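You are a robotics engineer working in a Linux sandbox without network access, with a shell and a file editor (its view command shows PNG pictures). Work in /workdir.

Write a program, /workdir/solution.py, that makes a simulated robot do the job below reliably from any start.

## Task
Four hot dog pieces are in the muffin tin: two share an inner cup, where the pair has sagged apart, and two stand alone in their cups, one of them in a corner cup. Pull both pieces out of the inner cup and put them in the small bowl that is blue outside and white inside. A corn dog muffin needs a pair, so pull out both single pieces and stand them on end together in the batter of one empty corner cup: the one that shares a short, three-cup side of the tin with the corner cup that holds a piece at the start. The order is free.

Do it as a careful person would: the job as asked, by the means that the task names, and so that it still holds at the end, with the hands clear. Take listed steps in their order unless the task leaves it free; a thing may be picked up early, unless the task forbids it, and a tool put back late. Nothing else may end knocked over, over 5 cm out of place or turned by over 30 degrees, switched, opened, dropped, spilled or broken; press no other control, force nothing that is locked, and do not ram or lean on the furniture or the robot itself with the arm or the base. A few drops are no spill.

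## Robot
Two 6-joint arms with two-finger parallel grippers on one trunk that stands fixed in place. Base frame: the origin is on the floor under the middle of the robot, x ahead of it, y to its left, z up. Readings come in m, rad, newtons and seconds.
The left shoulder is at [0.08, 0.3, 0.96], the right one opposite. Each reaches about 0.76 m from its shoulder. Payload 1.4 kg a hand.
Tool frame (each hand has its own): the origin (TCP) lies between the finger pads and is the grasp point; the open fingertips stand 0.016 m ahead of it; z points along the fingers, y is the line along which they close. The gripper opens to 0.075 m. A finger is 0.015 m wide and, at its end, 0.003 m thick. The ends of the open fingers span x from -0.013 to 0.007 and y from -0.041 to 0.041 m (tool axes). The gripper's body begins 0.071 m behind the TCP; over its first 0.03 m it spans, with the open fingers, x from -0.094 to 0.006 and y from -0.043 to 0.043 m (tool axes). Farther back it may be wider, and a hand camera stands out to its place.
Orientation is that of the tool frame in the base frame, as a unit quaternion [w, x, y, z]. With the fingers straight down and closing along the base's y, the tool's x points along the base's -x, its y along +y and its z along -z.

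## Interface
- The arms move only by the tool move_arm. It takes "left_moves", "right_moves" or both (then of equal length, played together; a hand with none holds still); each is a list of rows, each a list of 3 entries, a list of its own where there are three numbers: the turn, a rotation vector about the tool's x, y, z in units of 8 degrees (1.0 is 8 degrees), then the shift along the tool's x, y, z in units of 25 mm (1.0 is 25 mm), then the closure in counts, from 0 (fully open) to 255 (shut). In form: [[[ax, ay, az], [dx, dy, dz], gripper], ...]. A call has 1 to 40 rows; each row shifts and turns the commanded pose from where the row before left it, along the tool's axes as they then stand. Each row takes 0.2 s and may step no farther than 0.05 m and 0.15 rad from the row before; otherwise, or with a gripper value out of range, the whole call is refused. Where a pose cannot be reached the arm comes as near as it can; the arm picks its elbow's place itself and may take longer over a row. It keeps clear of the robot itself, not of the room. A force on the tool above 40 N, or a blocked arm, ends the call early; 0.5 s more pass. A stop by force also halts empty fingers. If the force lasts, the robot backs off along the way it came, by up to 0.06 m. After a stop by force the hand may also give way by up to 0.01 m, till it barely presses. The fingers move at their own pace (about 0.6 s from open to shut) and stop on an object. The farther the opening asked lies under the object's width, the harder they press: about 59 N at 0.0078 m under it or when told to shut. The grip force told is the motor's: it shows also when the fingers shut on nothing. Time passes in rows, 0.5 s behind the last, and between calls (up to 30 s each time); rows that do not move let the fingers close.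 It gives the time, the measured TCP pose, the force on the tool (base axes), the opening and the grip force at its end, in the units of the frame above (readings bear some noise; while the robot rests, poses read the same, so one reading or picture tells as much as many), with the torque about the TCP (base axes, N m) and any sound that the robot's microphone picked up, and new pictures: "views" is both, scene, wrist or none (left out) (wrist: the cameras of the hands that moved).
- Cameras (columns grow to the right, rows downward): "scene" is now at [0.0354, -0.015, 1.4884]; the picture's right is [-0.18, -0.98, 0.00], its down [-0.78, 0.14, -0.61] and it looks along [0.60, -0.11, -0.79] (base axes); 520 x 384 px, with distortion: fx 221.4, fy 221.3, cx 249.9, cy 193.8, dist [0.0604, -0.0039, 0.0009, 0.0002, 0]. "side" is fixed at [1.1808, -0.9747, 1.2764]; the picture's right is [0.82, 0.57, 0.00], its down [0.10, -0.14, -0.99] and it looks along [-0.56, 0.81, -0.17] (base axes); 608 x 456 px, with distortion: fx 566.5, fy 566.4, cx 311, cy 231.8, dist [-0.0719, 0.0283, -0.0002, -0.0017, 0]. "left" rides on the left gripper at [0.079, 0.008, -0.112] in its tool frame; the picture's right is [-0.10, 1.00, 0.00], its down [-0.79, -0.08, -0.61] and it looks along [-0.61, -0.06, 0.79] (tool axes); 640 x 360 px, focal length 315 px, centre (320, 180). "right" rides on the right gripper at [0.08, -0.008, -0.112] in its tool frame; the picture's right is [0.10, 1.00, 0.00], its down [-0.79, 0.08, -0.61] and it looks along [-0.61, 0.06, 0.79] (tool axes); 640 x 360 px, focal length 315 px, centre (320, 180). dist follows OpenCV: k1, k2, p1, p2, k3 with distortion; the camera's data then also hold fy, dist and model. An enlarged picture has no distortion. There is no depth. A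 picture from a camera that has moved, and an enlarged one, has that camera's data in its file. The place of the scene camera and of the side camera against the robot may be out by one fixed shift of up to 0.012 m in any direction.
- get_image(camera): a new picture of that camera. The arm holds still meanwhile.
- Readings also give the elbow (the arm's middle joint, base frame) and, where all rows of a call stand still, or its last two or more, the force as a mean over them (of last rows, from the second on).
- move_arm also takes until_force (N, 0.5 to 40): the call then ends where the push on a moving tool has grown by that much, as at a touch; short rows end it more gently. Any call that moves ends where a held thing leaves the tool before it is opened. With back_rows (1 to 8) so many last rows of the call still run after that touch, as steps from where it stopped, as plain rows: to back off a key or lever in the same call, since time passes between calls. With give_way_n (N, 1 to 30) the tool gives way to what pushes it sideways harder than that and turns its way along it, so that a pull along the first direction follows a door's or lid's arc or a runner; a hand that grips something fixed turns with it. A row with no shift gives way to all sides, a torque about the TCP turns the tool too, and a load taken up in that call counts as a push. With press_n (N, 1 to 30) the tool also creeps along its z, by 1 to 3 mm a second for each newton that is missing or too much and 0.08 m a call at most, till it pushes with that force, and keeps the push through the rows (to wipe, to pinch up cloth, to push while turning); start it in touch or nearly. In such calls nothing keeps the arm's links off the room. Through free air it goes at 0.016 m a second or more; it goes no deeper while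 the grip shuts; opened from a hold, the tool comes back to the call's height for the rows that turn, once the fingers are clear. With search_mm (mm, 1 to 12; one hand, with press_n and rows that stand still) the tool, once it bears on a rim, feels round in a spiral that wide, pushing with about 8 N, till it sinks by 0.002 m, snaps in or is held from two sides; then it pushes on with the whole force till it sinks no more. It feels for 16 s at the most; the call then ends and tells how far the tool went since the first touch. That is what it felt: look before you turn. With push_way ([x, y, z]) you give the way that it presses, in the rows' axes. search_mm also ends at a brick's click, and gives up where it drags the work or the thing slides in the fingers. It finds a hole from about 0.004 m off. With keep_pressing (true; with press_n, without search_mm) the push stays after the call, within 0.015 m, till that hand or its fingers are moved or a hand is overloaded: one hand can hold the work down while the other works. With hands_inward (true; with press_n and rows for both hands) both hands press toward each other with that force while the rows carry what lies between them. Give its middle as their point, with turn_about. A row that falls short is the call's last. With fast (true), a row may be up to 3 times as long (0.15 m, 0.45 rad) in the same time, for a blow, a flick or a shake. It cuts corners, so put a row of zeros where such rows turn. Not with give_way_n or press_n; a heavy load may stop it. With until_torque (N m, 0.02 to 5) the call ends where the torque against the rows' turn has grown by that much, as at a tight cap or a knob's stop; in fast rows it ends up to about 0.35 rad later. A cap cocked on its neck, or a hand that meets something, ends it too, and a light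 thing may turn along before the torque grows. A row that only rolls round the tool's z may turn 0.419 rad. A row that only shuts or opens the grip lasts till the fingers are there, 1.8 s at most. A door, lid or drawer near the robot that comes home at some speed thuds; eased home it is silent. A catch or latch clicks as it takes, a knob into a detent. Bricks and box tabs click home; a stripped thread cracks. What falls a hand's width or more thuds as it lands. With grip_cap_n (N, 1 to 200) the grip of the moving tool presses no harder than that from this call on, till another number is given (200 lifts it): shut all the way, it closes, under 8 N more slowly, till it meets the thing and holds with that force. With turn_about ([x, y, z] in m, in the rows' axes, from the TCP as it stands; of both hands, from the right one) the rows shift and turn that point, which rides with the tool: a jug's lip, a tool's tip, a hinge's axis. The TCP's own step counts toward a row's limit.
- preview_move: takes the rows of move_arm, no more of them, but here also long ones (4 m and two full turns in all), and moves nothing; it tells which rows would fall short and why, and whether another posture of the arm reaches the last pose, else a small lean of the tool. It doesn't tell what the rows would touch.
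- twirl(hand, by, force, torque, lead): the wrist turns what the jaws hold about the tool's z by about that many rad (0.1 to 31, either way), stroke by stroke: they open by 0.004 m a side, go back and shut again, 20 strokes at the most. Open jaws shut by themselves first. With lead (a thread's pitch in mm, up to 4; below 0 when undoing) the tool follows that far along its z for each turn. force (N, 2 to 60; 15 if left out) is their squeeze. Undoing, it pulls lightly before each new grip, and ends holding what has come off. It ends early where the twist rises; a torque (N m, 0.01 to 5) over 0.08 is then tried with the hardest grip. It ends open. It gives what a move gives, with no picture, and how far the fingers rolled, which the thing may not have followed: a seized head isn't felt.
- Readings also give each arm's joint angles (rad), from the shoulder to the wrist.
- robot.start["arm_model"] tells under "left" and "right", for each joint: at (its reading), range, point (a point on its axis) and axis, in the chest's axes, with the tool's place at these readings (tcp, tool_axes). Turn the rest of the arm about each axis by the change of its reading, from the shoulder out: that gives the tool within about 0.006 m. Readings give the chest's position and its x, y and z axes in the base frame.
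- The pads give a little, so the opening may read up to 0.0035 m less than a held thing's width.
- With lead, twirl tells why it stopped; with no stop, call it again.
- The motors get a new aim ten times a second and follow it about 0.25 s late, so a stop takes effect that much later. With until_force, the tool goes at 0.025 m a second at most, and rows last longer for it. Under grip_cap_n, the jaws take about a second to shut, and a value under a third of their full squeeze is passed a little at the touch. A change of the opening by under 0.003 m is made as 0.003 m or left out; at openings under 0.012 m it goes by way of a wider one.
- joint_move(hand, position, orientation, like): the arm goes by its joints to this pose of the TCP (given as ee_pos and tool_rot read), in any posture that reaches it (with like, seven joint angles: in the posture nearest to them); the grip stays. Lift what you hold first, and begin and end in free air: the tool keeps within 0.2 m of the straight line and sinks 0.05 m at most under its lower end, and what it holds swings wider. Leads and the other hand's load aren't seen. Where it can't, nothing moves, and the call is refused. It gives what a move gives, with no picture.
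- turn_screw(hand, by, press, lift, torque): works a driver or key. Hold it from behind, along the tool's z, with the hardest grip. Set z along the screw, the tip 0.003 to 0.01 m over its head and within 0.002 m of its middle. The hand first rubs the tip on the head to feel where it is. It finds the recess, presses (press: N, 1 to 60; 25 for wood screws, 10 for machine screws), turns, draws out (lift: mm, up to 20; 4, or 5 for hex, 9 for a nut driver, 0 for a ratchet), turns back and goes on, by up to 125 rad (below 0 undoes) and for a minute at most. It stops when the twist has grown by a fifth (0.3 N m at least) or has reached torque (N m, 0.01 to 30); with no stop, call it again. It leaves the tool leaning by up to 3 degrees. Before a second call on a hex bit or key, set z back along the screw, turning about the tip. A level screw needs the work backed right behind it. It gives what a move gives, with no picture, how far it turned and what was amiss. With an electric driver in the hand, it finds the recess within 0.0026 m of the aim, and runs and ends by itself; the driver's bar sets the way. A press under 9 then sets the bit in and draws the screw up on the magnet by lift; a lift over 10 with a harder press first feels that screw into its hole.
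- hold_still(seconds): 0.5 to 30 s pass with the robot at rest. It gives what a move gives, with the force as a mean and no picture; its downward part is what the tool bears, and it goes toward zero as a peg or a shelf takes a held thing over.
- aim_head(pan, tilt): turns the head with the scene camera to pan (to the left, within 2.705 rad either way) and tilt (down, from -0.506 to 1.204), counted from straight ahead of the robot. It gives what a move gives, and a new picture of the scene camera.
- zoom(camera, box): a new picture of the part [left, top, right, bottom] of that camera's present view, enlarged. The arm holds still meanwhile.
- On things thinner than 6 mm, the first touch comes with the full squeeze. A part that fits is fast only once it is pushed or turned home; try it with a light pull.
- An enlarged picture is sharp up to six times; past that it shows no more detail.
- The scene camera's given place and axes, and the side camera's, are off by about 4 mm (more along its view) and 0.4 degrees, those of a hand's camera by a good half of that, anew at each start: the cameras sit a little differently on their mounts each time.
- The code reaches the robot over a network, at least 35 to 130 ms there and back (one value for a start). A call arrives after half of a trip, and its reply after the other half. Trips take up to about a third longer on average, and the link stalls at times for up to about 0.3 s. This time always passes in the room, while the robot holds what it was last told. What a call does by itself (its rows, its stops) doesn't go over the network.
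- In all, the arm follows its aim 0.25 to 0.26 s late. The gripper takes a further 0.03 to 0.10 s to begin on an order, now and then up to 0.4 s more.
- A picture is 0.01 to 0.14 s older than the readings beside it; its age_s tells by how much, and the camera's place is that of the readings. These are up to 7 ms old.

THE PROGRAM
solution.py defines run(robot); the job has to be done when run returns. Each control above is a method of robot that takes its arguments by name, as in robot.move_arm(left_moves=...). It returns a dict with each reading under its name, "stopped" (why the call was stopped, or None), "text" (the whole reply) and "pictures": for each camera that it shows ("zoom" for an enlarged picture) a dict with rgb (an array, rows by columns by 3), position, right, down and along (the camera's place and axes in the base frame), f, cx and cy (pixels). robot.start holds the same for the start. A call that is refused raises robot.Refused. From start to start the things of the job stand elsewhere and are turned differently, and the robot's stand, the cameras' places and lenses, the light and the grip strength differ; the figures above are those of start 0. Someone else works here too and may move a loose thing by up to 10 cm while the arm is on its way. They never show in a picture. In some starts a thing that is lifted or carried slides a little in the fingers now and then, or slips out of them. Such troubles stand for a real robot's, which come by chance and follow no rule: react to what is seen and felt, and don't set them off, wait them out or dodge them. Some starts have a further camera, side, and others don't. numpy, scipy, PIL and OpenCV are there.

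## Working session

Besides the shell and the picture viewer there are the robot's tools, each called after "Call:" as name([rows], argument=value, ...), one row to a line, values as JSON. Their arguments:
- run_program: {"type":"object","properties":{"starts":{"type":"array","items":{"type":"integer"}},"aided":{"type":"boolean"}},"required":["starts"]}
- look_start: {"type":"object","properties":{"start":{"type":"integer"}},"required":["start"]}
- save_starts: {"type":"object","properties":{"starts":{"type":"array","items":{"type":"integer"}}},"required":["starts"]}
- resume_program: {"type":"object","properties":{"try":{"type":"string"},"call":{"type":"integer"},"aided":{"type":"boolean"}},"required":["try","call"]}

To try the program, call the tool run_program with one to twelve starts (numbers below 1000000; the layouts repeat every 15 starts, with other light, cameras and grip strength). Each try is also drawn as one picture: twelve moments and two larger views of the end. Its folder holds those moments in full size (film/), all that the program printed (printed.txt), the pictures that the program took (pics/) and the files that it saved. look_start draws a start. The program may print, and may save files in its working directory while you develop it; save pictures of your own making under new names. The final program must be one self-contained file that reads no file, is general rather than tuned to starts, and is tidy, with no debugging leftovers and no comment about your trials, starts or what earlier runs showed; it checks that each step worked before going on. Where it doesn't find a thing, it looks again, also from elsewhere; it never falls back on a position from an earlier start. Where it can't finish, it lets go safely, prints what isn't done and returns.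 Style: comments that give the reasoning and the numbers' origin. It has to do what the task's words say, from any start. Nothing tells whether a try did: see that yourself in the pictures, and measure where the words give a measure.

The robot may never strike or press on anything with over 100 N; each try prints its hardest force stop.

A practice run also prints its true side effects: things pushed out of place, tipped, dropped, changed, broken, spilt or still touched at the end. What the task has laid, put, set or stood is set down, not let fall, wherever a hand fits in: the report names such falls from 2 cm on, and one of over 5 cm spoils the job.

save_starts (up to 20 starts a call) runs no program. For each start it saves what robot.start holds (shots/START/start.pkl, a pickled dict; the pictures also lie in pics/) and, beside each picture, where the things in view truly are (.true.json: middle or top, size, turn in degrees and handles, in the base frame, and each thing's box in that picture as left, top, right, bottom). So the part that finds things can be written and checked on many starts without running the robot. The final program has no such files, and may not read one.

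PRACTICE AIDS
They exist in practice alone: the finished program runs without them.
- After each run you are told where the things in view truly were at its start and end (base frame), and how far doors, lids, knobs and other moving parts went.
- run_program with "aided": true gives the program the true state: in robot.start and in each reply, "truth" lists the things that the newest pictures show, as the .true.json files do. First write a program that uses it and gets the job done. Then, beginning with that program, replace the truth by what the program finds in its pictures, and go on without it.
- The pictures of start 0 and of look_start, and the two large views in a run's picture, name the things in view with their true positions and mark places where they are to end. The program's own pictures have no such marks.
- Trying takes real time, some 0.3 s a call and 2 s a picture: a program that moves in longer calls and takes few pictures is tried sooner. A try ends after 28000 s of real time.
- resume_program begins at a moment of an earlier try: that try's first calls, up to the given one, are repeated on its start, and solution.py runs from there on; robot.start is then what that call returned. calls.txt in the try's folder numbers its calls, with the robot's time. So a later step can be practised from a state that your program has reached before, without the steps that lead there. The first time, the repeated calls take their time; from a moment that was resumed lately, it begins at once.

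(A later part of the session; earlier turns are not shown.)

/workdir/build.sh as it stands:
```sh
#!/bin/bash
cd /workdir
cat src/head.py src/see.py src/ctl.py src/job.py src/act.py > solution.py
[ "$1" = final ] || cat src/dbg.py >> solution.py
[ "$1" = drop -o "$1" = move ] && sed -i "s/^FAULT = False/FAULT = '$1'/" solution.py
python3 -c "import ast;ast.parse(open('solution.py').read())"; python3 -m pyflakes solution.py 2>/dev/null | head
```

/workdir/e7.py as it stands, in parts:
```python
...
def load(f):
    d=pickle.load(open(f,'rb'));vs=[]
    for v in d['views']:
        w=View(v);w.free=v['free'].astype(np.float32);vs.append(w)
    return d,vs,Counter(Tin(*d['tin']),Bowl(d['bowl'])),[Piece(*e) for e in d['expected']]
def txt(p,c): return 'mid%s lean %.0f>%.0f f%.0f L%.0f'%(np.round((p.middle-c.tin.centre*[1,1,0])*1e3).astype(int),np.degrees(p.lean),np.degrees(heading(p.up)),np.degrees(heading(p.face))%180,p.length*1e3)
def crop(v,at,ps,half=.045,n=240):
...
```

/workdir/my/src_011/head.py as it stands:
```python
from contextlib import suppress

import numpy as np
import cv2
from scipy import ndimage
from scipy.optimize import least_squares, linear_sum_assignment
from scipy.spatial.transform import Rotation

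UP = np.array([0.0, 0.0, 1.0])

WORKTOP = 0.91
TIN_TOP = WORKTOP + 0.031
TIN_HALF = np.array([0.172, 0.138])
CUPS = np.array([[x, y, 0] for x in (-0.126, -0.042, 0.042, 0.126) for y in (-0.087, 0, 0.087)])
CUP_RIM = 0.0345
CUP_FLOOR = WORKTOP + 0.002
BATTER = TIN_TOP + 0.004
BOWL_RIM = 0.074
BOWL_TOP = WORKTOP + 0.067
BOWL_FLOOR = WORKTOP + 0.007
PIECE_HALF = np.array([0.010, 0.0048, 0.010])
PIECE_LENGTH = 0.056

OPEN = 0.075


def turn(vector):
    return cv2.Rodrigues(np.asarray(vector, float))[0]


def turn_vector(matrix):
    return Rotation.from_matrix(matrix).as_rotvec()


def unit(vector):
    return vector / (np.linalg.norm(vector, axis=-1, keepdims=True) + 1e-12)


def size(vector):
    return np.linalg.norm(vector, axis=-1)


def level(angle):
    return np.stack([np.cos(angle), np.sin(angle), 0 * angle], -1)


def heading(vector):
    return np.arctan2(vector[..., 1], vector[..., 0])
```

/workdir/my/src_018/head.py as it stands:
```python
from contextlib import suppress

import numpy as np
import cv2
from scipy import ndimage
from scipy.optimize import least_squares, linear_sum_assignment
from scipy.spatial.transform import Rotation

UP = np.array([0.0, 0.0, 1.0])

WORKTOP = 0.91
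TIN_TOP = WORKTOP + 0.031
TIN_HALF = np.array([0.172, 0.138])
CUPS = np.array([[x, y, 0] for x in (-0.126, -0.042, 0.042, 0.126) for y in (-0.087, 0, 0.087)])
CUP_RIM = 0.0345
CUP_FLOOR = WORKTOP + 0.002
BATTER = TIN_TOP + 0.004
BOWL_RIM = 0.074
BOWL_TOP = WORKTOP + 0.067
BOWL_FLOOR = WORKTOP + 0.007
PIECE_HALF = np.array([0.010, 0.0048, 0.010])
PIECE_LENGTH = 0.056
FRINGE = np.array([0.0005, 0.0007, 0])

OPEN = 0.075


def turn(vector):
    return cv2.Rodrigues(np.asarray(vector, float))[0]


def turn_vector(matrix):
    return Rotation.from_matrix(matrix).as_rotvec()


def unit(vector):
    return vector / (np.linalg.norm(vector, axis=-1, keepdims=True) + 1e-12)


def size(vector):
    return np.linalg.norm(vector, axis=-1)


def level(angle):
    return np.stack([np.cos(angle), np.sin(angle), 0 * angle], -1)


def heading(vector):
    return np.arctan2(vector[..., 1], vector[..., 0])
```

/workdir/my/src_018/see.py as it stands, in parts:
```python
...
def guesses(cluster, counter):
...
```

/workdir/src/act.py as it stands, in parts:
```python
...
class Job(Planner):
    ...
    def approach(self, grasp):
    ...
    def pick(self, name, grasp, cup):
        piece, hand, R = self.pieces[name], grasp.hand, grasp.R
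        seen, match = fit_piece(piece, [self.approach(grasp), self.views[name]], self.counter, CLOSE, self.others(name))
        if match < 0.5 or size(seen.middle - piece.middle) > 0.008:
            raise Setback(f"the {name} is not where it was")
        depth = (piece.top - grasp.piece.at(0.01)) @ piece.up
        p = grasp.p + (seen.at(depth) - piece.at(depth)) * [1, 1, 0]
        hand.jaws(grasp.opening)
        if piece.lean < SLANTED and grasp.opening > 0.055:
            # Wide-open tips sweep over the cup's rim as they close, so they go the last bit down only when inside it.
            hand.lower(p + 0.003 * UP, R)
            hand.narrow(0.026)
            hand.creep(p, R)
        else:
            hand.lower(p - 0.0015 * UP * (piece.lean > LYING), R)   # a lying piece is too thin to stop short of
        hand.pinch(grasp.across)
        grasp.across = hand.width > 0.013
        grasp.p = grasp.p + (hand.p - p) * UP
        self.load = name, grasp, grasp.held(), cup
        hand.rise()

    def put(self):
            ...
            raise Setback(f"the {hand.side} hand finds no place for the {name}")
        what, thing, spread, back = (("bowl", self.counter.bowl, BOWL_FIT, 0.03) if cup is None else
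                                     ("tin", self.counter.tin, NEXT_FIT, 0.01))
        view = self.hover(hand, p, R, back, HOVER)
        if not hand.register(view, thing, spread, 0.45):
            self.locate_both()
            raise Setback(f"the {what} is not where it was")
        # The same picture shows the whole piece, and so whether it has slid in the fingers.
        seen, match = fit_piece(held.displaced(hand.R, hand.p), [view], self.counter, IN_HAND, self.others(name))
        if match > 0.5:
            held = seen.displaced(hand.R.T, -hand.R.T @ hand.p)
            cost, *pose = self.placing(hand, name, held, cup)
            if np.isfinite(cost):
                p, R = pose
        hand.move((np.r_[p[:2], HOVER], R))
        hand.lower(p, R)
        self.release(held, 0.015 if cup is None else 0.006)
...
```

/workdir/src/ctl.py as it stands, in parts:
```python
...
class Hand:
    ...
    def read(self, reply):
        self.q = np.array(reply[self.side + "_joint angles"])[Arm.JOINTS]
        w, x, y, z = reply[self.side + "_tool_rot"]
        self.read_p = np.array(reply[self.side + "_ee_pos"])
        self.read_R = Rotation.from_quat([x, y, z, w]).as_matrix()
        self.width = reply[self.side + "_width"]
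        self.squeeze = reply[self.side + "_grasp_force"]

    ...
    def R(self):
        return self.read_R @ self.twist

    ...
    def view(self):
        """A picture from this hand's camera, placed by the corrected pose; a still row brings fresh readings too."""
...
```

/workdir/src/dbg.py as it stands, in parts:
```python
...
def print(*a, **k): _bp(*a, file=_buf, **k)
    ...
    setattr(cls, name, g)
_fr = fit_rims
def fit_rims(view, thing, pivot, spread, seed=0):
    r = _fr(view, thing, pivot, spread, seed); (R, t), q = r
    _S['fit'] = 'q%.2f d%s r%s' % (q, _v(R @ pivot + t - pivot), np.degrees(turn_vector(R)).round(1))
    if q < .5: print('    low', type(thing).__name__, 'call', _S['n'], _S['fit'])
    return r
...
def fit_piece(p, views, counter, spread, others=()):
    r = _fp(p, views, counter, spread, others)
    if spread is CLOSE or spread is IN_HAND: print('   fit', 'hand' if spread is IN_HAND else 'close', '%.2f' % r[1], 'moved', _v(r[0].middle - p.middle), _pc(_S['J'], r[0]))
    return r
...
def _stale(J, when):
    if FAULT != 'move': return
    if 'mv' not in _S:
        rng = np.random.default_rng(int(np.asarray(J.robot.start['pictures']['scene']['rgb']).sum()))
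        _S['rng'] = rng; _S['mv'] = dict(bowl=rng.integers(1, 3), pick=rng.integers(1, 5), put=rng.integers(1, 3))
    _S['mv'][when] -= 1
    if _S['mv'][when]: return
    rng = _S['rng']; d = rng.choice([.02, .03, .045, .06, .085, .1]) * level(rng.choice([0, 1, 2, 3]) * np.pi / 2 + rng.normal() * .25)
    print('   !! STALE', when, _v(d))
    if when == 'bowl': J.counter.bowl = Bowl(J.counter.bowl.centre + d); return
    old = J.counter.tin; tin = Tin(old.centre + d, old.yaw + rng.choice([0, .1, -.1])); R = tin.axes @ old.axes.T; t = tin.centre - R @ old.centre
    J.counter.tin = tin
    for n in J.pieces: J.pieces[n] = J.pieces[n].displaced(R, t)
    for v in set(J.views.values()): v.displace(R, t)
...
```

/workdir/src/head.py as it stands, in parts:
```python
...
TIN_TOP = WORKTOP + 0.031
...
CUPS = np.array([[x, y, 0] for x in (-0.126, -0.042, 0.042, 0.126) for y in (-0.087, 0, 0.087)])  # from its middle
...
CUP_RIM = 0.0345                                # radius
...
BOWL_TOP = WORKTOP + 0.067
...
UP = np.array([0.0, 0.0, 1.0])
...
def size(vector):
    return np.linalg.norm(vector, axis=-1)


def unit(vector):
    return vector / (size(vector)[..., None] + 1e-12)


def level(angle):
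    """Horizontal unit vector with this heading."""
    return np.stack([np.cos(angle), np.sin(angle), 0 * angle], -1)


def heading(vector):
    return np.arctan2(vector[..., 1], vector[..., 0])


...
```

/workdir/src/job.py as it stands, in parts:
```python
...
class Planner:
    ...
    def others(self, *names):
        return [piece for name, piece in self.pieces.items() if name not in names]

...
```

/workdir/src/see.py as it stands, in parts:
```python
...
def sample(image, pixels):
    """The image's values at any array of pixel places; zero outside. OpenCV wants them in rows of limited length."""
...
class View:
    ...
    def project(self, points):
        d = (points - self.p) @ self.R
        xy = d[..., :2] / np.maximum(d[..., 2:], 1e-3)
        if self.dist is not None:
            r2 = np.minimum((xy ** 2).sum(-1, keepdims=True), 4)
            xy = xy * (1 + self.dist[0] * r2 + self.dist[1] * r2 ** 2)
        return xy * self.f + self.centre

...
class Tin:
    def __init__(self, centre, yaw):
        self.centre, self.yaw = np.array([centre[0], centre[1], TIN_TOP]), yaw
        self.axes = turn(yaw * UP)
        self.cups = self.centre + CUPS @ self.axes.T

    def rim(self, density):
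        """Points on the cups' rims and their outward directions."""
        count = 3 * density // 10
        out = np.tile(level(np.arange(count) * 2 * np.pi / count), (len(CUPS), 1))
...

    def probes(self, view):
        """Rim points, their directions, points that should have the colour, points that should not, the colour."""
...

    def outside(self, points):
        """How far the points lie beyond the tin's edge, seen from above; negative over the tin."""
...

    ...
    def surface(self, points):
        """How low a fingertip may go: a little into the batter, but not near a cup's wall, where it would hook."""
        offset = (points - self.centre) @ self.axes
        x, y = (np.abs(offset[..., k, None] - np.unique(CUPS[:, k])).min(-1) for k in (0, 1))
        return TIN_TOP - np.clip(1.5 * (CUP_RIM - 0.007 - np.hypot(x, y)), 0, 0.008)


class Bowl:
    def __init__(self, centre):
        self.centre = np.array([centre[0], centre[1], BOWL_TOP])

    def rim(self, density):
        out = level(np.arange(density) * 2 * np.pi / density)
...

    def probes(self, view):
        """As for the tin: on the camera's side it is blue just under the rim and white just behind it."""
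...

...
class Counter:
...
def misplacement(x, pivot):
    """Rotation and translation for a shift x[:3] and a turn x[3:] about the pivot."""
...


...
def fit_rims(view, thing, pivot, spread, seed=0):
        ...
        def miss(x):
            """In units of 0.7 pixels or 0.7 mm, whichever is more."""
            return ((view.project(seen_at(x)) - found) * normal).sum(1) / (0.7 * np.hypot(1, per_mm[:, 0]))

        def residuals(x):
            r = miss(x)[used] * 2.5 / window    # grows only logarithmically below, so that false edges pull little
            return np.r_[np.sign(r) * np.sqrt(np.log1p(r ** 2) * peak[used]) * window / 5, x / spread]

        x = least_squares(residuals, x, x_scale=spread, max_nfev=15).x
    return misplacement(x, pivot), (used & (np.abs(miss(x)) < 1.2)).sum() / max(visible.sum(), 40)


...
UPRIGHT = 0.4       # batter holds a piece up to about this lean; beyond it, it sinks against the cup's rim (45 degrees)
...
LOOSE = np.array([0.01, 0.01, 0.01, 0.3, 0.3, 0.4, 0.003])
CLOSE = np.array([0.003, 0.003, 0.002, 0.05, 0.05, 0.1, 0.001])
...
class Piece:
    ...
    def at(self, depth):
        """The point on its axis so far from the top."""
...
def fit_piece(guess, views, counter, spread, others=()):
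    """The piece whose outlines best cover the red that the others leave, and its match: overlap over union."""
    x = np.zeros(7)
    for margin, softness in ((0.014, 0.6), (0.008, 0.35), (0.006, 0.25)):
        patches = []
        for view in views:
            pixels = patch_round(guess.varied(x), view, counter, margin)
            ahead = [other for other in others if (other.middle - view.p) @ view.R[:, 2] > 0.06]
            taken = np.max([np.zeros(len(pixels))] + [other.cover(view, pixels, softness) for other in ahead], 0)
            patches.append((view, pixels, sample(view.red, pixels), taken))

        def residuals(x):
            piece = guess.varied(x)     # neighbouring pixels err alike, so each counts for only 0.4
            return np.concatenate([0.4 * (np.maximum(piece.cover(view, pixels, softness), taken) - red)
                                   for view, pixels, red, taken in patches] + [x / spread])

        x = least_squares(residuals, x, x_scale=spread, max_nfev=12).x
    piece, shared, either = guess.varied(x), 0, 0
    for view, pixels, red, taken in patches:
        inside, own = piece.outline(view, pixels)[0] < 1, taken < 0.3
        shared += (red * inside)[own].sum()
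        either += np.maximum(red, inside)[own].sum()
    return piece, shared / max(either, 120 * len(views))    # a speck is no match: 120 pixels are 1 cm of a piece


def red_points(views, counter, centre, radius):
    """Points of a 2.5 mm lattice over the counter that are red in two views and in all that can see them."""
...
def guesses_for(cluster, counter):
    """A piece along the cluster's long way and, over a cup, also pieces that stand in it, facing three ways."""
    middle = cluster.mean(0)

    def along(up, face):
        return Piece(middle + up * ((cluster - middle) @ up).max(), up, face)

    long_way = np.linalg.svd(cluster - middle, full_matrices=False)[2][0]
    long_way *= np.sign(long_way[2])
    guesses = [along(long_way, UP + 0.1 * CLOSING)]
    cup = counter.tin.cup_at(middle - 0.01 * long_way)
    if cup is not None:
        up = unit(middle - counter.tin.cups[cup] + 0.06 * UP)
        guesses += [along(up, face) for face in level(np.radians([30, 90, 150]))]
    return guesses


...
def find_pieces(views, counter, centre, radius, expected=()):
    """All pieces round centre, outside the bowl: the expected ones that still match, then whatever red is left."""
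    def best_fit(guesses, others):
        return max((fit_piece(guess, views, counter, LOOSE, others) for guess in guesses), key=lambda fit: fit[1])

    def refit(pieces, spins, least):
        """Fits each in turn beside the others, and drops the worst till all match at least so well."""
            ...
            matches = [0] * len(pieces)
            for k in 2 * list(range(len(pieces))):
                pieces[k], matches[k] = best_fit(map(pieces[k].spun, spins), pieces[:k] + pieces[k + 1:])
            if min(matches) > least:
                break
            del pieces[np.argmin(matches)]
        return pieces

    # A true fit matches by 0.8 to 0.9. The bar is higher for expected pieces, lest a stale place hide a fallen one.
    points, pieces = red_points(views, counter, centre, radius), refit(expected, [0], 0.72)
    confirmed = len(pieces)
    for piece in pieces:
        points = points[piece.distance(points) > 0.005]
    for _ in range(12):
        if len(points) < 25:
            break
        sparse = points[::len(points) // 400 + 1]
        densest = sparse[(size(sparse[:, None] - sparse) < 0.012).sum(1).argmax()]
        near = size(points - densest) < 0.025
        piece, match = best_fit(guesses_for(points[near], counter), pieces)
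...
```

```bash
cd /workdir && for s in 6 8; do echo == $s; grep -B18 -A10 "met nothing" runs/022_start$s/log.txt | cut -c1-120; done
```

```text
== 6
 survey 4 #135 t=237 found 2
 survey 5 #143 t=255 found 0
  bowl [657 -227] red 717 in 2
      C mid[-115 98 940] lean 7>141 f95 L55 e3 dt2
      D mid[-31 99 943] lean 14>147 f79 L63 e4 dt4
   !! STALE pick [-12 99 0]
PICK #143 left C -> 0 [-120 96 963] 6/35 open 40 
    low Tin call 145 q0.47 d[9 -7 1] r[-1.3  1.2 -0.2]
   reg l Tin True q0.47 d[9 -7 1] r[-1.3  1.2 -0.2] shift [-7 7 -5]
   fit close 0.55 moved [-1 0 -1] mid[-116 98 939] lean 7>140 f93 L55
   at#152 [-120 96 963] 6/35 err [0 0 0] q4 1.69
     jaws #154 8.1 -> 8.1 F 0.0
     jaws #157 7.8 -> 8.1 F 0.0
     jaws #160 7.4 -> 8.1 F 0.1
     jaws #162 11.6 -> 10.9 F 0.1
     jaws #163 6.9 -> 5.9 F 0.1
     jaws #165 11.1 -> 10.9 F 0.0
     jaws #166 6.4 -> 5.9 F 0.0
Setback: the fingers met nothing
 survey 6 #183 t=309 found 2
  bowl [660 -228] red 712 in 2
      C mid[-115 98 940] lean 9>141 f90 L55 e2 dt4
      D mid[-29 100 944] lean 14>156 f77 L63 e4 dt4
PICK #183 left C -> 0 [-120 96 961] 2/35 open 42 
   reg l Tin True q0.72 d[1 -2 3] r[-1.9  1.   0.2] shift [5 -2 -4]
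   fit close 0.87 moved [0 1 -1] mid[-114 100 939] lean 8>145 f89 L55
   at#191 [-119 97 961] 2/35 err [0 -0 1] q4 1.61
      > C [-116 95 940] y 3.0 t 2 [0.913, 0.968]
     jaws #193 8.1 -> 8.7 F 3.8
== 8
 survey 4 #159 t=263 found 3
  bowl [602 -239] red 819 in 1
      B mid[-125 -87 937] lean 5>66 f87 L50 e1 dt2
      C mid[-114 99 939] lean 8>154 f90 L55 e4 dt3
      D mid[-28 101 942] lean 15>159 f78 L64 e6 dt5
   !! STALE pick [59 13 0]
PICK #159 right B -> None [-120 -101 956] 5/50 open 39 
    low Tin call 161 q0.46 d[15 2 -0] r[-0.7  0.1 -4.9]
   reg r Tin True q0.46 d[15 2 -0] r[-0.7  0.1 -4.9] shift [-7 -3 7]
   fit close 0.50 moved [-0 -2 -2] mid[-116 -101 935] lean 5>72 f94 L50
   at#174 [-121 -103 956] 5/50 err [2 -2 -4] q4 0.51
     jaws #176 8.1 -> 8.0 F 0.0
     jaws #179 7.8 -> 8.0 F 0.1
     jaws #182 7.4 -> 8.0 F 0.0
     jaws #184 11.6 -> 11.2 F 0.0
     jaws #185 6.9 -> 6.1 F 0.1
     jaws #187 11.1 -> 11.2 F 0.1
     jaws #188 6.4 -> 6.4 F 0.1
Setback: the fingers met nothing
 survey 5 #204 t=327 found 3
  bowl [602 -239] red 819 in 1
      B mid[-124 -88 936] lean 3>102 f96 L50 e3 dt0
      C mid[-112 101 939] lean 12>180 f87 L55 e6 dt7
      D mid[-29 100 942] lean 12>139 f75 L64 e5 dt2
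PICK #204 right B -> None [-128 -90 958] 8/40 open 38 
   reg r Tin True q0.64 d[-1 1 1] r[-0.  -0.  -0.2] shift [8 -0 7]
   fit close 0.87 moved [-1 1 1] mid[-124 -87 936] lean 3>100 f95 L50
   at#212 [-129 -89 958] 8/40 err [1 -1 1] q4 0.92
     jaws #214 8.1 -> 8.6 F 5.7
```

```bash
cd /workdir && grep -vE "^  bowl" runs/022_start4/log.txt | sed -n '1,60p' | cut -c1-120;  grep -vE "^  bowl" runs/022_start4/log.txt | sed -n '200,260p' | cut -c1-120
```

```text
      > A [-36 9 943] y 8.0 t 6 [0.913, 0.973]
      > cer [556 -256 944] y 30.0 t 0 [0.91, 0.978]
      > B [-46 -27 942] y 174.0 t 45 [0.92, 0.963]
      > C [-117 99 941] y 0.0 t 5 [0.913, 0.968]
      > D [-33 101 945] y -14.0 t 10 [0.913, 0.978]
      > muf [619 50 925] y 0.0 t 0 [0.91, 0.941]
 survey 1 #20 t=32 found 4
      A mid[-35 9 941] lean 9>-133 f95 L60 e2 dt3
      B mid[-43 -27 941] lean 40>-113 f85 L50 e4 dt-5
      C mid[-116 98 939] lean 5>147 f93 L55 e2 dt0
      D mid[-30 99 943] lean 15>154 f77 L64 e4 dt5
PICK #20 right A -> None [-41 9 962] 13/50 open 43 
   reg r Tin True q0.57 d[1 -2 1] r[0.4 0.6 0. ] shift [-9 7 -1]
   fit close 0.85 moved [-0 1 0] mid[-36 10 941] lean 9>-131 f95 L60
   at#28 [-42 11 962] 13/50 err [-1 -2 0] q4 0.77
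      > A [-37 12 945] y 13.0 t 5 [0.915, 0.974]
     jaws #30 8.1 -> 8.8 F 3.6
   grip w 8.8 F 4.2
      > A [-36 11 975] y 13.0 t 6 [0.945, 1.005]
      > A [-36 12 1039] y 14.0 t 12 [1.009, 1.07]
   !! STALE bowl [44 -7 -0]
PUT #33 w 8.8 F 4.2
      > A [-55 -321 1034] y -10.0 t 15 [1.004, 1.065]
   reg r Bowl True q0.69 d[-7 2 -5] r[-0.   0.7  0. ] shift [-1 4 5]
   fit hand 0.80 moved [1 0 2] mid[-46 -327 1037] lean 19>170 f80 L59
      > A [-36 -324 1026] y -25.0 t 10 [0.996, 1.057]
      > A [-37 -324 977] y -25.0 t 10 [0.947, 1.007]
      > A [-37 -324 963] y -25.0 t 9 [0.933, 0.993]
      > A [-35 -323 959] y -25.0 t 10 [0.928, 0.989]
      > A [-34 -320 957] y -25.0 t 4 [0.927, 0.986]
      > A [-39 -319 952] y -25.0 t 3 [0.923, 0.982]
   at#44 [-34 -324 968] -25/55 err [-1 2 0] q4 1.68
      > A [-58 -295 923] y 50.0 t 90 [0.918, 0.927]
 survey 2 #57 t=101 found 3
      B mid[-42 -27 941] lean 40>-113 f87 L50 e4 dt-5
      C mid[-116 98 939] lean 4>146 f92 L55 e2 dt-1
      D mid[-30 100 943] lean 14>155 f78 L64 e4 dt4
   !! STALE pick [-14 84 0]
PICK #57 left B -> 0 [-46 -10 960] -22/35 open 75 
   reg l Tin True q0.55 d[14 -7 4] r[-1.8 -0.2  5.5] shift [-19 20 -5]
   fit close 0.63 moved [2 2 -2] mid[-43 -21 939] lean 40>-119 f78 L50
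   at#67 [-44 -9 963] -22/35 err [-1 0 2] q4 1.10
      > D [-39 83 938] y -23.0 t 51 [0.913, 0.963]
      > D [-42 82 936] y -26.0 t 57 [0.914, 0.959]
      > D [-45 83 934] y -34.0 t 64 [0.914, 0.955]
     jaws #71 8.1 -> 8.4 F 0.0
     jaws #74 7.8 -> 8.8 F 0.1
     jaws #77 7.4 -> 7.3 F 0.0
     jaws #79 11.6 -> 11.2 F 0.0
     jaws #80 6.9 -> 6.6 F 0.0
     jaws #82 11.1 -> 11.5 F 0.0
     jaws #83 6.4 -> 7.0 F 0.0
Setback: the fingers met nothing
 survey 3 #99 t=163 found 3
      B mid[-43 -26 941] lean 42>-106 f83 L50 e3 dt-3
      C mid[-113 99 938] lean 9>167 f89 L55 e5 dt4
      D mid[-44 75 930] lean 59>106 f42 L64 e10 dt-6 !! EST OFF
PICK #99 right B -> None [-53 -15 959] 2/48 open 75 
   reg r Tin True q0.63 d[2 -2 2] r[ 0.5  1.2 -0.2] shift [-10 6 -0]
   fit close 0.94 moved [0 0 -0] mid[-43 -26 941] lean 42>-106 f84 L50
   at#412 [-133 -105 970] -0/70 err [-0 -0 -1] q4 1.69
      > D [-109 -101 942] y -95.0 t 110 [0.926, 0.959]
 survey 10 #425 t=684 found 2
      C mid[-128 -80 938] lean 15>9 f86 L55 e3 dt10
      D mid[-105 -102 941] lean 72>0 f175 L64 e4 dt2
PICK #425 right D -> 1 [-87 -102 960] 13/25 open 44 across
   reg r Tin True q0.67 d[1 -1 -1] r[ 1.   1.1 -0.2] shift [-8 4 3]
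   fit close 0.92 moved [-0 -1 -1] mid[-105 -102 940] lean 70>0 f180 L64
   at#438 [-87 -103 960] 13/25 err [2 0 3] q4 0.68
   !! call 443 stopped in row 1 (right hand): the held thing left the tool; the comma
     jaws #446 15.8 -> 15.4 F 8.5
   grip w 15.4 F 8.5
      > D [-107 -101 973] y -83.0 t 111 [0.955, 0.991]
      > D [-108 -102 1032] y -84.0 t 118 [1.012, 1.053]
PUT #449 w 15.4 F 9.2
      > D [-118 4 1017] y -100.0 t 148 [0.986, 1.047]
   reg r Tin True q0.57 d[-2 -2 5] r[ 0.1  0.9 -1. ] shift [-6 6 -2]
   fit hand 0.82 moved [-1 1 -2] mid[-106 4 1014] lean 30>3 f3 L66
      > D [-113 4 1017] y -101.0 t 147 [0.987, 1.047]
      > D [-112 2 971] y -101.0 t 147 [0.94, 1.001]
      > D [-112 2 962] y -101.0 t 147 [0.931, 0.992]
      > D [-110 2 953] y -101.0 t 148 [0.923, 0.983]
      > D [-109 1 947] y -102.0 t 148 [0.917, 0.978]
      > D [-110 2 944] y -101.0 t 147 [0.913, 0.974]
   at#458 [-98 -0 971] 3/65 err [1 0 0] q4 1.47
      > D [-106 2 941] y -98.0 t 130 [0.915, 0.967]
 survey 11 #471 t=761 found 2
      C mid[-128 -80 940] lean 7>5 f91 L55 e2 dt2
      D mid[-103 2 940] lean 50>1 f156 L64 e3 dt-0
PICK #471 right D -> 0 [-107 -0 960] 82/48 open 75 
   reg r Tin True q0.66 d[-2 -3 4] r[ 0.7 -1.5 -0.7] shift [-6 7 -3]
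   fit close 0.90 moved [-2 -0 1] mid[-105 2 941] lean 50>1 f154 L64
   at#479 [-109 -1 963] 82/48 err [-0 0 -0] q4 0.96
      > D [-114 5 946] y -96.0 t 154 [0.914, 0.979]
      > D [-112 5 946] y -99.0 t 162 [0.913, 0.979]
     jaws #485 8.1 -> 8.8 F 3.6
   grip w 8.8 F 3.9
      > D [-110 5 973] y -97.0 t 162 [0.941, 1.006]
      > D [-109 7 1037] y -99.0 t 164 [1.004, 1.07]
PUT #488 w 8.8 F 3.8
      > D [-134 -102 1039] y -176.0 t 175 [1.007, 1.072]
   reg r Tin True q0.55 d[5 0 -4] r[1.9 1.9 0.8] shift [-11 7 1]
   fit hand 0.69 moved [1 -0 -1] mid[-138 -101 1045] lean 3>142 f92 L64
      > D [-121 -99 1029] y -175.0 t 173 [0.996, 1.061]
      > D [-122 -100 963] y -175.0 t 173 [0.93, 0.995]
      > D [-121 -99 953] y -175.0 t 173 [0.921, 0.986]
      > D [-121 -100 945] y -176.0 t 173 [0.913, 0.978]
   at#501 [-132 -100 955] 3/58 err [2 3 4] q4 1.88
      > D [-120 -99 944] y -175.0 t 168 [0.911, 0.977]
 survey 12 #514 t=827 found 2
      C mid[-126 -80 938] lean 8>15 f83 L55 e4 dt3
      D mid[-120 -100 946] lean 13>8 f91 L64 e2 dt1
   gap 10.0
PRESS #514
   reg r Tin True q0.62 d[1 -1 -1] r[0.5 0.8 0.2] shift [-9 5 2]
   at#522 [-122 -90 962] 24/35 err [-0 0 1] q4 1.34
      > D [-121 -95 944] y -174.0 t 165 [0.911, 0.977]
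      > C [-126 -82 941] y 3.0 t 8 [0.912, 0.969]
 survey 13 #538 t=870 found 2
      C mid[-125 -82 937] lean 11>5 f68 L55 e5 dt3
      D mid[-121 -96 946] lean 14>45 f89 L64 e2 dt1
```

```bash
cd /workdir && cat e7.py e10.py; python3 e7.py runs/022_start4/sv05.pkl D 0.06
```

```text
exec(''.join(open('src/%s.py'%n).read() for n in('head','see')))
import pickle,sys,glob,time
np.set_printoptions(suppress=True,precision=3,linewidth=200)
def load(f):
    d=pickle.load(open(f,'rb'));vs=[]
    for v in d['views']:
        w=View(v);w.free=v['free'].astype(np.float32);vs.append(w)
    return d,vs,Counter(Tin(*d['tin']),Bowl(d['bowl'])),[Piece(*e) for e in d['expected']]
def txt(p,c): return 'mid%s lean %.0f>%.0f f%.0f L%.0f'%(np.round((p.middle-c.tin.centre*[1,1,0])*1e3).astype(int),np.degrees(p.lean),np.degrees(heading(p.up)),np.degrees(heading(p.face))%180,p.length*1e3)
def crop(v,at,ps,half=.045,n=240):
    c=v.project(at);h=half*v.f/size(at-v.p)
    px=np.stack(np.meshgrid(np.linspace(c[0]-h,c[0]+h,n),np.linspace(c[1]-h,c[1]+h,n)),-1)
    im=sample(v.rgb,px).clip(0,255).astype(np.uint8);red=(sample(v.red*v.free,px)*255).astype(np.uint8);im2=np.dstack([red]*3)
    for p in ps:
        m=(p.outline(v,px.reshape(-1,2))[0]<1).reshape(n,n).astype(np.uint8)
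        cs=cv2.findContours(m,cv2.RETR_LIST,cv2.CHAIN_APPROX_NONE)[0];cv2.drawContours(im2,cs,-1,(0,255,0),1)
    o=np.vstack([im,im2])
    return o if v.R[2,1]<0 else np.vstack([im[::-1,::-1],im2[::-1,::-1]])
if __name__=='__main__':
    d,vs,c,ex=load(sys.argv[1]);ps=find_pieces(vs,c,d['centre'],d['radius'],ex)
    for p in ps: print(txt(p,c))
    print({k:(np.round(v[0]*1e3),v[1],v[2]) for k,v in d['truth'].items() if len(k)==1})
    ats=[d['truth'][k][0]+c.tin.centre*[1,1,0] for k in sys.argv[2]]
    half=float(sys.argv[3]) if len(sys.argv)>3 else .045
    cv2.imwrite('my/o.png',np.hstack([crop(v,at,ps,half) for at in ats for v in vs])[...,::-1])
import sys
exec(open('e7.py').read().split("if __name__")[0].replace("open('src/%s.py'%n).read() for n in('head','see')","open(n).read() for n in('src/head.py',sys.argv[1])"))
rows=[];t0=time.time()
for f in sorted(glob.glob(sys.argv[2])):
    d,vs,c,ex=load(f)
    if d['radius']<.2 or not d['truth']: continue
    ps=find_pieces(vs,c,d['centre'],d['radius'],());o=c.tin.centre*[1,1,0]
    want=[n for n in 'ABCD' if c.tin.outside(d['truth'][n][0]+o)<0];ps=[p for p in ps if c.tin.outside(p.middle)<.01]
    if len(want)!=len(ps): print(f,'count',want,[txt(p,c) for p in ps])
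    for p in ps:
        n=min('ABCD',key=lambda n:size(d['truth'][n][0]+o-p.middle));t=d['truth'][n];tl=min(t[2],180-t[2])
        fe=(np.degrees(heading(p.face))-t[1])%180-90 if tl<50 else 0
        e=size((p.middle-o-t[0])[:2])*1e3
        rows.append([len(ex)>0,fe,np.degrees(p.lean)-tl,e])
        if abs(fe)>25 or e>7 or abs(rows[-1][2])>12: print(f[5:],n,txt(p,c),'| true',np.round(t[0]*1e3),t[1],t[2])
r=np.array(rows)
for k in (0,1): q=r[r[:,0]==k];print(k,len(q),'rms face,lean,xy',np.sqrt((q[:,1:]**2).mean(0)).round(1))
print('%.0fs'%(time.time()-t0))
mid[-129  -79  941] lean 10>-14 f88 L55
mid[-53  78 939] lean 69>90 f20 L64
{'A': (array([ -52., -291.,  923.]), 43.0, 90), 'B': (array([ -75., -321.,  925.]), 155.0, 85), 'C': (array([-127.,  -79.,  941.]), 0.0, 5), 'D': (array([-45.,  84., 934.]), -36.0, 65)}
```

View /workdir/my/o.png

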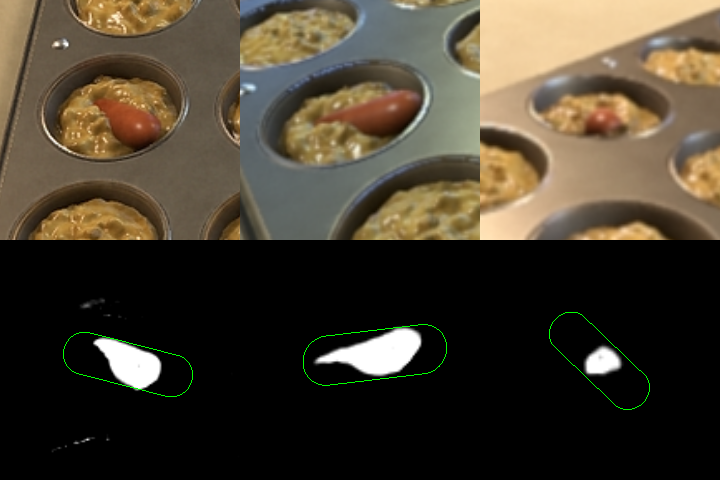

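```bash
cd /workdir && cp src/see.py my/see_022.py && python3 - <<'E'
def sub(f,a,b):
    s=open(f).read(); assert s.count(a)==1,(f,a,s.count(a)); open(f,'w').write(s.replace(a,b))
f='src/see.py'
sub(f,'''np.hypot(x, y)), 0, 0.008)

''','''np.hypot(x, y)), 0, 0.008)

    def in_metal(self, points):
        """How far balls of 4 mm round the points reach into the sheet or a cup's wall, which slopes by 1 in 4."""
        depth, radius = TIN_TOP - points[:, 2], size((points[:, None] - self.cups)[..., :2]).min(1)
        return np.maximum(np.minimum(depth, radius - CUP_RIM + depth / 4) + 0.004, 0) * (self.outside(points) < 0)

''')
sub(f,'''    x = np.zeros(7)
    for margin''','''
    def in_metal(piece):
        """The outline of a piece that has sunk low leaves open which way its hidden end lies; this settles it."""
        return counter.tin.in_metal(piece.at(np.linspace(0.006, piece.length - 0.006, 6)))

    x = np.zeros(7)
    for margin''')
sub(f,'''in patches] + [x / spread])''','''in patches] + [in_metal(piece) / 0.001, x / spread])''')
sub(f,'''        guesses += [along(up, face) for face in level(np.radians([30, 90, 150]))]
''','''        guesses += [along(up, face) for face in level(np.radians([30, 90, 150]))]
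        guesses.append(along(unit(unit((middle - counter.tin.cups[cup]) * [1, 1, 0]) + 0.5 * UP), UP))
''')
sub(f,'''also pieces that stand in it, facing three ways."""''','''also ones that stand in it or lean on its rim."""''')
E
for k in 03 04 05 07 09; do python3 e7.py runs/022_start4/sv$k.pkl D 0.06; done
```

```text
mid[-43 -26 941] lean 42>-106 f83 L50
mid[-113   99  938] lean 10>167 f89 L55
mid[-51  78 939] lean 46>105 f23 L59
{'A': (array([ -58., -295.,  923.]), 50.0, 90), 'B': (array([-46., -27., 942.]), 174.0, 45), 'C': (array([-117.,   99.,  941.]), 0.0, 5), 'D': (array([-45.,  84., 934.]), -36.0, 65)}
mid[-115   98  940] lean 11>158 f89 L55
mid[-49  75 936] lean 66>114 f46 L53
{'A': (array([ -52., -291.,  923.]), 43.0, 90), 'B': (array([ -75., -321.,  925.]), 155.0, 85), 'C': (array([-117.,   99.,  941.]), 0.0, 5), 'D': (array([-45.,  84., 934.]), -36.0, 65)}
mid[-129  -79  941] lean 10>-14 f88 L55
mid[-46  78 933] lean 56>114 f41 L57
{'A': (array([ -52., -291.,  923.]), 43.0, 90), 'B': (array([ -75., -321.,  925.]), 155.0, 85), 'C': (array([-127.,  -79.,  941.]), 0.0, 5), 'D': (array([-45.,  84., 934.]), -36.0, 65)}
mid[-128  -80  940] lean 7>-11 f88 L55
mid[-49  77 934] lean 58>106 f34 L54
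{'A': (array([ -52., -292.,  923.]), 43.0, 90), 'B': (array([ -75., -322.,  925.]), 155.0, 85), 'C': (array([-128.,  -79.,  941.]), 0.0, 5), 'D': (array([-46.,  83., 933.]), -37.0, 64)}
mid[-130  -78  942] lean 11>-17 f88 L55
mid[-51  84 937] lean 62>93 f27 L62
{'A': (array([ -52., -292.,  923.]), 43.0, 90), 'B': (array([ -75., -322.,  925.]), 155.0, 85), 'C': (array([-128.,  -79.,  941.]), 0.0, 5), 'D': (array([-46.,  84., 932.]), -39.0, 64)}
```

```bash
cd /workdir && cat > e13.py <<'E'
exec(open('e7.py').read().split("if __name__")[0])
d,vs,c,ex=load(sys.argv[1]);t=d['truth'][sys.argv[2]];at=t[0]+c.tin.centre*[1,1,0]
pts=red_points(vs,c,d['centre'],d['radius']);pts=pts[size(pts-at)<.04];print(len(pts),(pts.mean(0)-c.tin.centre*[1,1,0])*1e3,t)
out=[]
for g in guesses_for(pts,c):
    p,m=fit_piece(g,vs,c,LOOSE)
    print(txt(g,c),'->',txt(p,c),'%.2f'%m,c.tin.in_metal(p.at(np.linspace(0.006, p.length - 0.006, 6))).max().round(4))
    out.append(np.hstack([crop(v,at,[p],.05,130) for v in vs])[130:])
cv2.imwrite('my/o.png',np.vstack(out)[...,::-1])
E
python3 e13.py runs/022_start4/sv05.pkl D; python3 e13.py runs/022_start4/sv03.pkl D
```

```text
407 [-52.783  75.602 939.875] (array([-0.045,  0.084,  0.934]), -36.0, 65, [0.914, 0.955])
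mid[-49  79 938] lean 72>-141 f54 L56 -> mid[-49  80 937] lean 72>-138 f85 L56 0.98 0.0
mid[-51  78 929] lean 15>-133 f29 L56 -> mid[-52  75 938] lean 35>115 f22 L56 0.94 0.0
mid[-51  78 929] lean 15>-133 f92 L56 -> mid[-47  81 934] lean 59>-131 f118 L57 0.97 0.0
mid[-51  78 929] lean 15>-133 f149 L56 -> mid[-47  81 934] lean 57>-132 f133 L56 0.95 0.0
mid[-50  79 938] lean 63>-133 f47 L56 -> mid[-50  81 937] lean 70>-134 f86 L56 0.98 0.0
424 [-52.877  75.637 940.184] (array([-0.045,  0.084,  0.934]), -36.0, 65, [0.914, 0.955])
mid[-49  78 939] lean 71>-142 f52 L56 -> mid[-49  80 937] lean 72>-139 f81 L56 0.98 0.0
mid[-51  77 931] lean 15>-133 f29 L56 -> mid[-57  78 920] lean 15>-36 f172 L62 0.72 0.0007
mid[-51  77 931] lean 15>-133 f92 L56 -> mid[-57  79 921] lean 17>-46 f153 L61 0.71 0.0006
mid[-51  77 931] lean 15>-133 f149 L56 -> mid[-57  79 920] lean 16>-41 f164 L61 0.73 0.0006
mid[-50  79 938] lean 63>-133 f47 L56 -> mid[-50  81 937] lean 71>-135 f81 L56 0.98 0.0
```

```bash
cd /workdir && python3 - <<'E'
def sub(f,a,b):
    s=open(f).read(); assert s.count(a)==1,(f,a,s.count(a)); open(f,'w').write(s.replace(a,b))
f='src/see.py'
sub(f,'''    """The piece whose outlines best cover the red that the others leave, and its match: overlap over union."""
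''','''    """The piece whose outlines best cover the red that the others leave, its match and its merit.

    The match is overlap over union. The merit, pixels explained less pixels wrong, ranks rival fits of one patch.
    """
''')
sub(f,'''    return piece, shared / max(either, 120 * len(views))    # a speck is no match: 120 pixels are 1 cm of a piece
''','''    # A speck is no match: 120 pixels are 1 cm of a piece.
    return piece, shared / max(either, 120 * len(views)), 2 * shared - either
''')
sub(f,'''        return max((fit_piece(guess, views, counter, LOOSE, others) for guess in guesses), key=lambda fit: fit[1])
''','''        fits = [fit_piece(guess, views, counter, LOOSE, others) for guess in guesses]
        return max(fits, key=lambda fit: fit[2])[:2]
''')
f='src/act.py'
sub(f,'''        seen, match = fit_piece(piece, [self.approach(grasp), self.views[name]], self.counter, CLOSE, self.others(name))
''','''        views = [self.approach(grasp), self.views[name]]
        seen, match, _ = fit_piece(piece, views, self.counter, CLOSE, self.others(name))
''')
sub(f,'seen, match = fit_piece(held','seen, match, _ = fit_piece(held')
sub('e13.py','p,m=fit','p,m,mer=fit');sub('e13.py',"'%.2f'%m,","'%.2f %.0f'%(m,mer),")
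E
python3 e13.py runs/022_start4/sv05.pkl D;for k in 03 04 05 07 09; do python3 e7.py runs/022_start4/sv$k.pkl D 0.06 | grep -v truth | cut -c1-60 | grep -v "^{"; done
```

```text
407 [-52.783  75.602 939.875] (array([-0.045,  0.084,  0.934]), -36.0, 65, [0.914, 0.955])
mid[-49  79 938] lean 72>-141 f54 L56 -> mid[-49  80 937] lean 72>-138 f85 L56 0.98 818 0.0
mid[-51  78 929] lean 15>-133 f29 L56 -> mid[-52  75 938] lean 35>115 f22 L56 0.94 762 0.0
mid[-51  78 929] lean 15>-133 f92 L56 -> mid[-47  81 934] lean 59>-131 f118 L57 0.97 815 0.0
mid[-51  78 929] lean 15>-133 f149 L56 -> mid[-47  81 934] lean 57>-132 f133 L56 0.95 796 0.0
mid[-50  79 938] lean 63>-133 f47 L56 -> mid[-50  81 937] lean 70>-134 f86 L56 0.98 822 0.0
mid[-43 -26 941] lean 42>-106 f83 L50
mid[-113   99  938] lean 10>167 f89 L55
mid[-51  78 939] lean 46>105 f23 L59
mid[-115   98  940] lean 11>158 f89 L55
mid[-49  75 936] lean 66>114 f46 L53
mid[-129  -79  941] lean 10>-14 f88 L55
mid[-46  78 933] lean 56>114 f41 L57
mid[-128  -80  940] lean 7>-11 f88 L55
mid[-49  77 934] lean 58>106 f34 L54
mid[-130  -78  942] lean 11>-17 f88 L55
mid[-51  84 937] lean 62>93 f27 L62
```

```bash
cd /workdir && python3 - <<'E'
def sub(f,a,b):
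    s=open(f).read(); assert s.count(a)==1,(f,a,s.count(a)); open(f,'w').write(s.replace(a,b))
f='src/see.py'
sub(f,'''lest a stale place hide a fallen one.
    points, pieces = red_points(views, counter, centre, radius), refit(expected, [0], 0.72)
    confirmed = len(pieces)
''','''lest a stale place hide a fallen one;
    # and one that has toppled is sought anew, since a fit from its old pose may have it fall the wrong way.
    pieces = [piece for piece in refit(expected, [0], 0.72)
              if piece.lean < UPRIGHT or any(size(piece.top - old.top) < 0.008 for old in expected)]
    points, confirmed = red_points(views, counter, centre, radius), len(pieces)
''')
E
python3 e7.py runs/022_start4/sv03.pkl D 0.06 | cut -c1-60
cat > e14.py <<'E'
# offline perception errors with expected; usage: e14.py seefile glob [fresh]
import sys
exec(open('e7.py').read().split("if __name__")[0].replace("open('src/%s.py'%n).read() for n in('head','see')","open(n).read() for n in('src/head.py',sys.argv[1])"))
def one(f):
    d,vs,c,ex=load(f);rows=[];msg=[]
    if not d['truth']: return rows,msg
    o=c.tin.centre*[1,1,0];cen=d['centre']
    ps=find_pieces(vs,c,cen,d['radius'],() if len(sys.argv)>3 else ex)
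    if d['radius']>.2:
        want=[n for n in 'ABCD' if c.tin.outside(d['truth'][n][0]+o)<0 and d['truth'][n][0][2]>.9];ps=[p for p in ps if c.tin.outside(p.middle)<.01]
        if len(want)!=len(ps): msg.append('%s count %s %s'%(f[5:],want,[txt(p,c) for p in ps]))
    for p in ps:
        n=min('ABCD',key=lambda n:size(d['truth'][n][0]+o-p.middle));t=d['truth'][n];tl=min(t[2],180-t[2])
        fe=(np.degrees(heading(p.face))-t[1])%180-90 if tl<50 else 0
        e=size((p.middle-o-t[0])[:2])*1e3
        rows.append([tl>50,fe,np.degrees(p.lean)-tl,e])
        if abs(fe)>35 or e>8 or abs(rows[-1][2])>12: msg.append('%s %s %s | true %s %s %s'%(f[5:],n,txt(p,c),np.round(t[0]*1e3),t[1],t[2]))
    return rows,msg
rows=[];t0=time.time()
for f in sorted(sum([glob.glob(g) for g in sys.argv[2].split()],[])):
    r,m=one(f);rows+=r
    for l in m: print(l,flush=True)
r=np.array(rows)
for k in (0,1): q=r[r[:,0]==k];print('lying' if k else 'up',len(q),'rms face,lean,xy',np.sqrt((q[:,1:]**2).mean(0)).round(1))
print('%.0fs'%(time.time()-t0))
E
export OMP_NUM_THREADS=1 OPENBLAS_NUM_THREADS=1
(python3 e14.py my/see_022.py 'runs/018*/sv*.pkl' > my/old.txt 2>&1 &) ; timeout 570 python3 e14.py src/see.py 'runs/018*/sv*.pkl' > my/new.txt 2>&1; tail -30 my/old.txt; echo; tail -30 my/new.txt
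```

```text
mid[-44 -25 941] lean 43>-102 f85 L50
mid[-113   99  938] lean 10>167 f89 L55
mid[-49  81 936] lean 73>-134 f88 L56
{'A': (array([ -58., -295.,  923.]), 50.0, 90), 'B': (array(
018_start15/sv01.pkl C mid[-116   95  938] lean 12>77 f7 L56 | true [-117.   99.  941.] 0.0 5
018_start15/sv08.pkl C mid[-140  -90  944] lean 7>-64 f133 L55 | true [-135.  -87.  942.] -9.0 3
018_start16/sv02.pkl A mid[-130  -87  943] lean 19>-16 f89 L60 | true [-126.  -88.  943.] -1.0 5
018_start22/sv01.pkl C mid[-116   96  937] lean 13>79 f14 L56 | true [-117.   99.  941.] 0.0 5
018_start22/sv02.pkl C mid[-115   96  938] lean 13>77 f21 L54 | true [-117.   99.  941.] 0.0 5
018_start22/sv03.pkl C mid[-115   96  939] lean 12>78 f8 L54 | true [-117.   99.  941.] 0.0 5
018_start22/sv04.pkl C mid[-115   96  938] lean 12>80 f20 L54 | true [-117.   99.  941.] 0.0 5
018_start22/sv05.pkl C mid[-118   98  939] lean 10>37 f4 L54 | true [-117.   99.  941.] 0.0 5
up 269 rms face,lean,xy [13.6  3.8  2.9]
lying 9 rms face,lean,xy [0.  5.7 2.3]
322s

018_start15/sv01.pkl C mid[-116   95  938] lean 12>77 f7 L56 | true [-117.   99.  941.] 0.0 5
018_start15/sv08.pkl C mid[-140  -90  944] lean 7>-64 f133 L55 | true [-135.  -87.  942.] -9.0 3
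018_start16/sv02.pkl A mid[-130  -87  943] lean 19>-16 f89 L60 | true [-126.  -88.  943.] -1.0 5
018_start19/sv05.pkl D mid[-50 103 941] lean 75>147 f76 L56 | true [-49. 104. 940.] -6.0 60
018_start21/sv07.pkl D mid[-37  97 948] lean 19>149 f34 L56 | true [-38.  99. 948.] -16.0 20
018_start22/sv01.pkl C mid[-116   96  937] lean 13>79 f14 L56 | true [-117.   99.  941.] 0.0 5
018_start22/sv02.pkl C mid[-115   96  938] lean 13>77 f21 L54 | true [-117.   99.  941.] 0.0 5
018_start22/sv03.pkl C mid[-115   96  939] lean 12>78 f8 L54 | true [-117.   99.  941.] 0.0 5
018_start22/sv04.pkl C mid[-115   96  938] lean 12>80 f20 L54 | true [-117.   99.  941.] 0.0 5
018_start22/sv05.pkl C mid[-118   98  939] lean 10>37 f4 L54 | true [-117.   99.  941.] 0.0 5
up 269 rms face,lean,xy [13.9  3.8  2.9]
lying 9 rms face,lean,xy [0.  7.7 2.7]
388s
```

```bash
cd /workdir && python3 - <<'E'
def sub(f,a,b):
    s=open(f).read(); assert s.count(a)==1,(f,a,s.count(a)); open(f,'w').write(s.replace(a,b))
f='src/see.py'
sub(f,'''        self.cups = self.centre + CUPS @ self.axes.T
''','''        self.cups = self.centre + CUPS @ self.axes.T
        # Shifts by a row of cups, after which most rims still fit.
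        self.repeats = [self.axes @ [0.084 * i, 0.087 * j, 0] for i in (-1, 0, 1) for j in (-1, 0, 1) if i or j]
''')
sub(f,'''        self.centre = np.array([centre[0], centre[1], BOWL_TOP])
''','''        self.centre, self.repeats = np.array([centre[0], centre[1], BOWL_TOP]), []
''')
sub(f,'''def fit_rims(view, thing, pivot, spread, seed=0):''','''def off_by_a_row(view, thing, R, t):
    """Whether the thing's colour shows better a repeat away, by half a cup's worth (12 probes a cup)."""
    _, _, coloured, plain, colour = thing.probes(view)
    pixels = view.project((np.array([coloured, plain]) + np.array([0 * t] + thing.repeats)[:, None, None]) @ R.T + t)
    tint, free = sample(colour, pixels), sample(view.free, pixels).min(1)
    gains = (free * (tint[:, 0] - tint[:, 1])).sum(1)
    usual = gains[0] / (free[0].sum() + 1)
    scores = gains - 0.4 * usual * free.sum(1)      # so a cup in sight that is bare counts against a place
    return scores.max() > scores[0] + 6 * abs(usual)


def fit_rims(view, thing, pivot, spread, seed=0):''')
sub(f,'''    return misplacement(x, pivot), (used & (np.abs(miss(x)) < 1.2)).sum() / max(visible.sum(), 40)
''','''    motion, share = misplacement(x, pivot), (used & (np.abs(miss(x)) < 1.2)).sum() / max(visible.sum(), 40)
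    return motion, 0 if off_by_a_row(view, thing, *motion) else share
''')
sub('src/dbg.py','''_fr = fit_rims
''','''_obr = off_by_a_row
def off_by_a_row(view, thing, R, t):
    r = _obr(view, thing, R, t)
    if thing.repeats:
        _, _, coloured, plain, colour = thing.probes(view)
        pixels = view.project((np.array([coloured, plain]) + np.array([0 * t] + thing.repeats)[:, None, None]) @ R.T + t)
        tint, free = sample(colour, pixels), sample(view.free, pixels).min(1)
        gains = (free * (tint[:, 0] - tint[:, 1])).sum(1); usual = gains[0] / (free[0].sum() + 1); sc = (gains - 0.4 * usual * free.sum(1)) / usual / 12
        print('    row', view.rgb.shape[1], r, 'margin %.1f' % (sc[0] - sc[1:].max()), 'usual %.2f cups %.1f' % (usual, free[0].sum() / 12))
    return r
_fr = fit_rims
''')
sub('src/dbg.py','[.02, .03, .045, .06, .085, .1]','[.025, .045, .07, .085, .085, .1]')
E
cat > e15.py <<'E'
exec(open('e7.py').read().split("if __name__")[0])
for f in sorted(glob.glob('runs/022*/sv01.pkl')):
    d,vs,c,ex=load(f)
    print([[int(off_by_a_row(v,c.tin,np.eye(3),s)) for s in [np.zeros(3)]+c.tin.repeats] for v in vs[1:]],off_by_a_row(vs[0],c.tin,np.eye(3),np.zeros(3)),off_by_a_row(vs[0],c.bowl,np.eye(3),np.zeros(3)))
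E
python3 e15.py; ./build.sh move; awk 'length>120' src/{head,see,ctl,job,act}.py
```

```text
[[0, 1, 1, 1, 1, 1, 1, 1, 1], [0, 1, 1, 1, 1, 1, 1, 1, 1]] False False
[[0, 1, 1, 1, 1, 1, 1, 1, 1], [0, 1, 1, 1, 1, 1, 1, 1, 1]] False False
[[0, 1, 1, 1, 1, 1, 1, 1, 1], [0, 1, 1, 1, 1, 1, 1, 1, 1]] False False
[[0, 1, 1, 1, 1, 1, 1, 1, 1], [0, 1, 1, 1, 1, 1, 1, 1, 1]] False False
[[0, 1, 1, 1, 1, 1, 1, 1, 1], [0, 1, 1, 1, 1, 1, 1, 1, 1]] False False
[[0, 1, 1, 1, 1, 1, 1, 1, 1], [0, 1, 1, 1, 1, 1, 1, 1, 1]] False False
[[0, 1, 1, 1, 1, 1, 1, 1, 1], [0, 1, 1, 1, 1, 1, 1, 1, 1]] False False
[[0, 1, 1, 1, 1, 1, 1, 1, 1], [0, 1, 1, 1, 1, 1, 1, 1, 1]] False False
[[0, 1, 1, 1, 1, 1, 1, 1, 1], [0, 1, 1, 1, 1, 1, 1, 1, 1]] False False
[[0, 1, 1, 1, 1, 1, 1, 1, 1], [0, 1, 1, 1, 1, 1, 1, 1, 1]] False False
[[0, 1, 1, 1, 1, 1, 1, 1, 1], [0, 1, 1, 1, 1, 1, 1, 1, 1]] False False
[[0, 1, 1, 1, 1, 1, 1, 1, 1], [0, 1, 1, 1, 1, 1, 1, 1, 1]] False False
```

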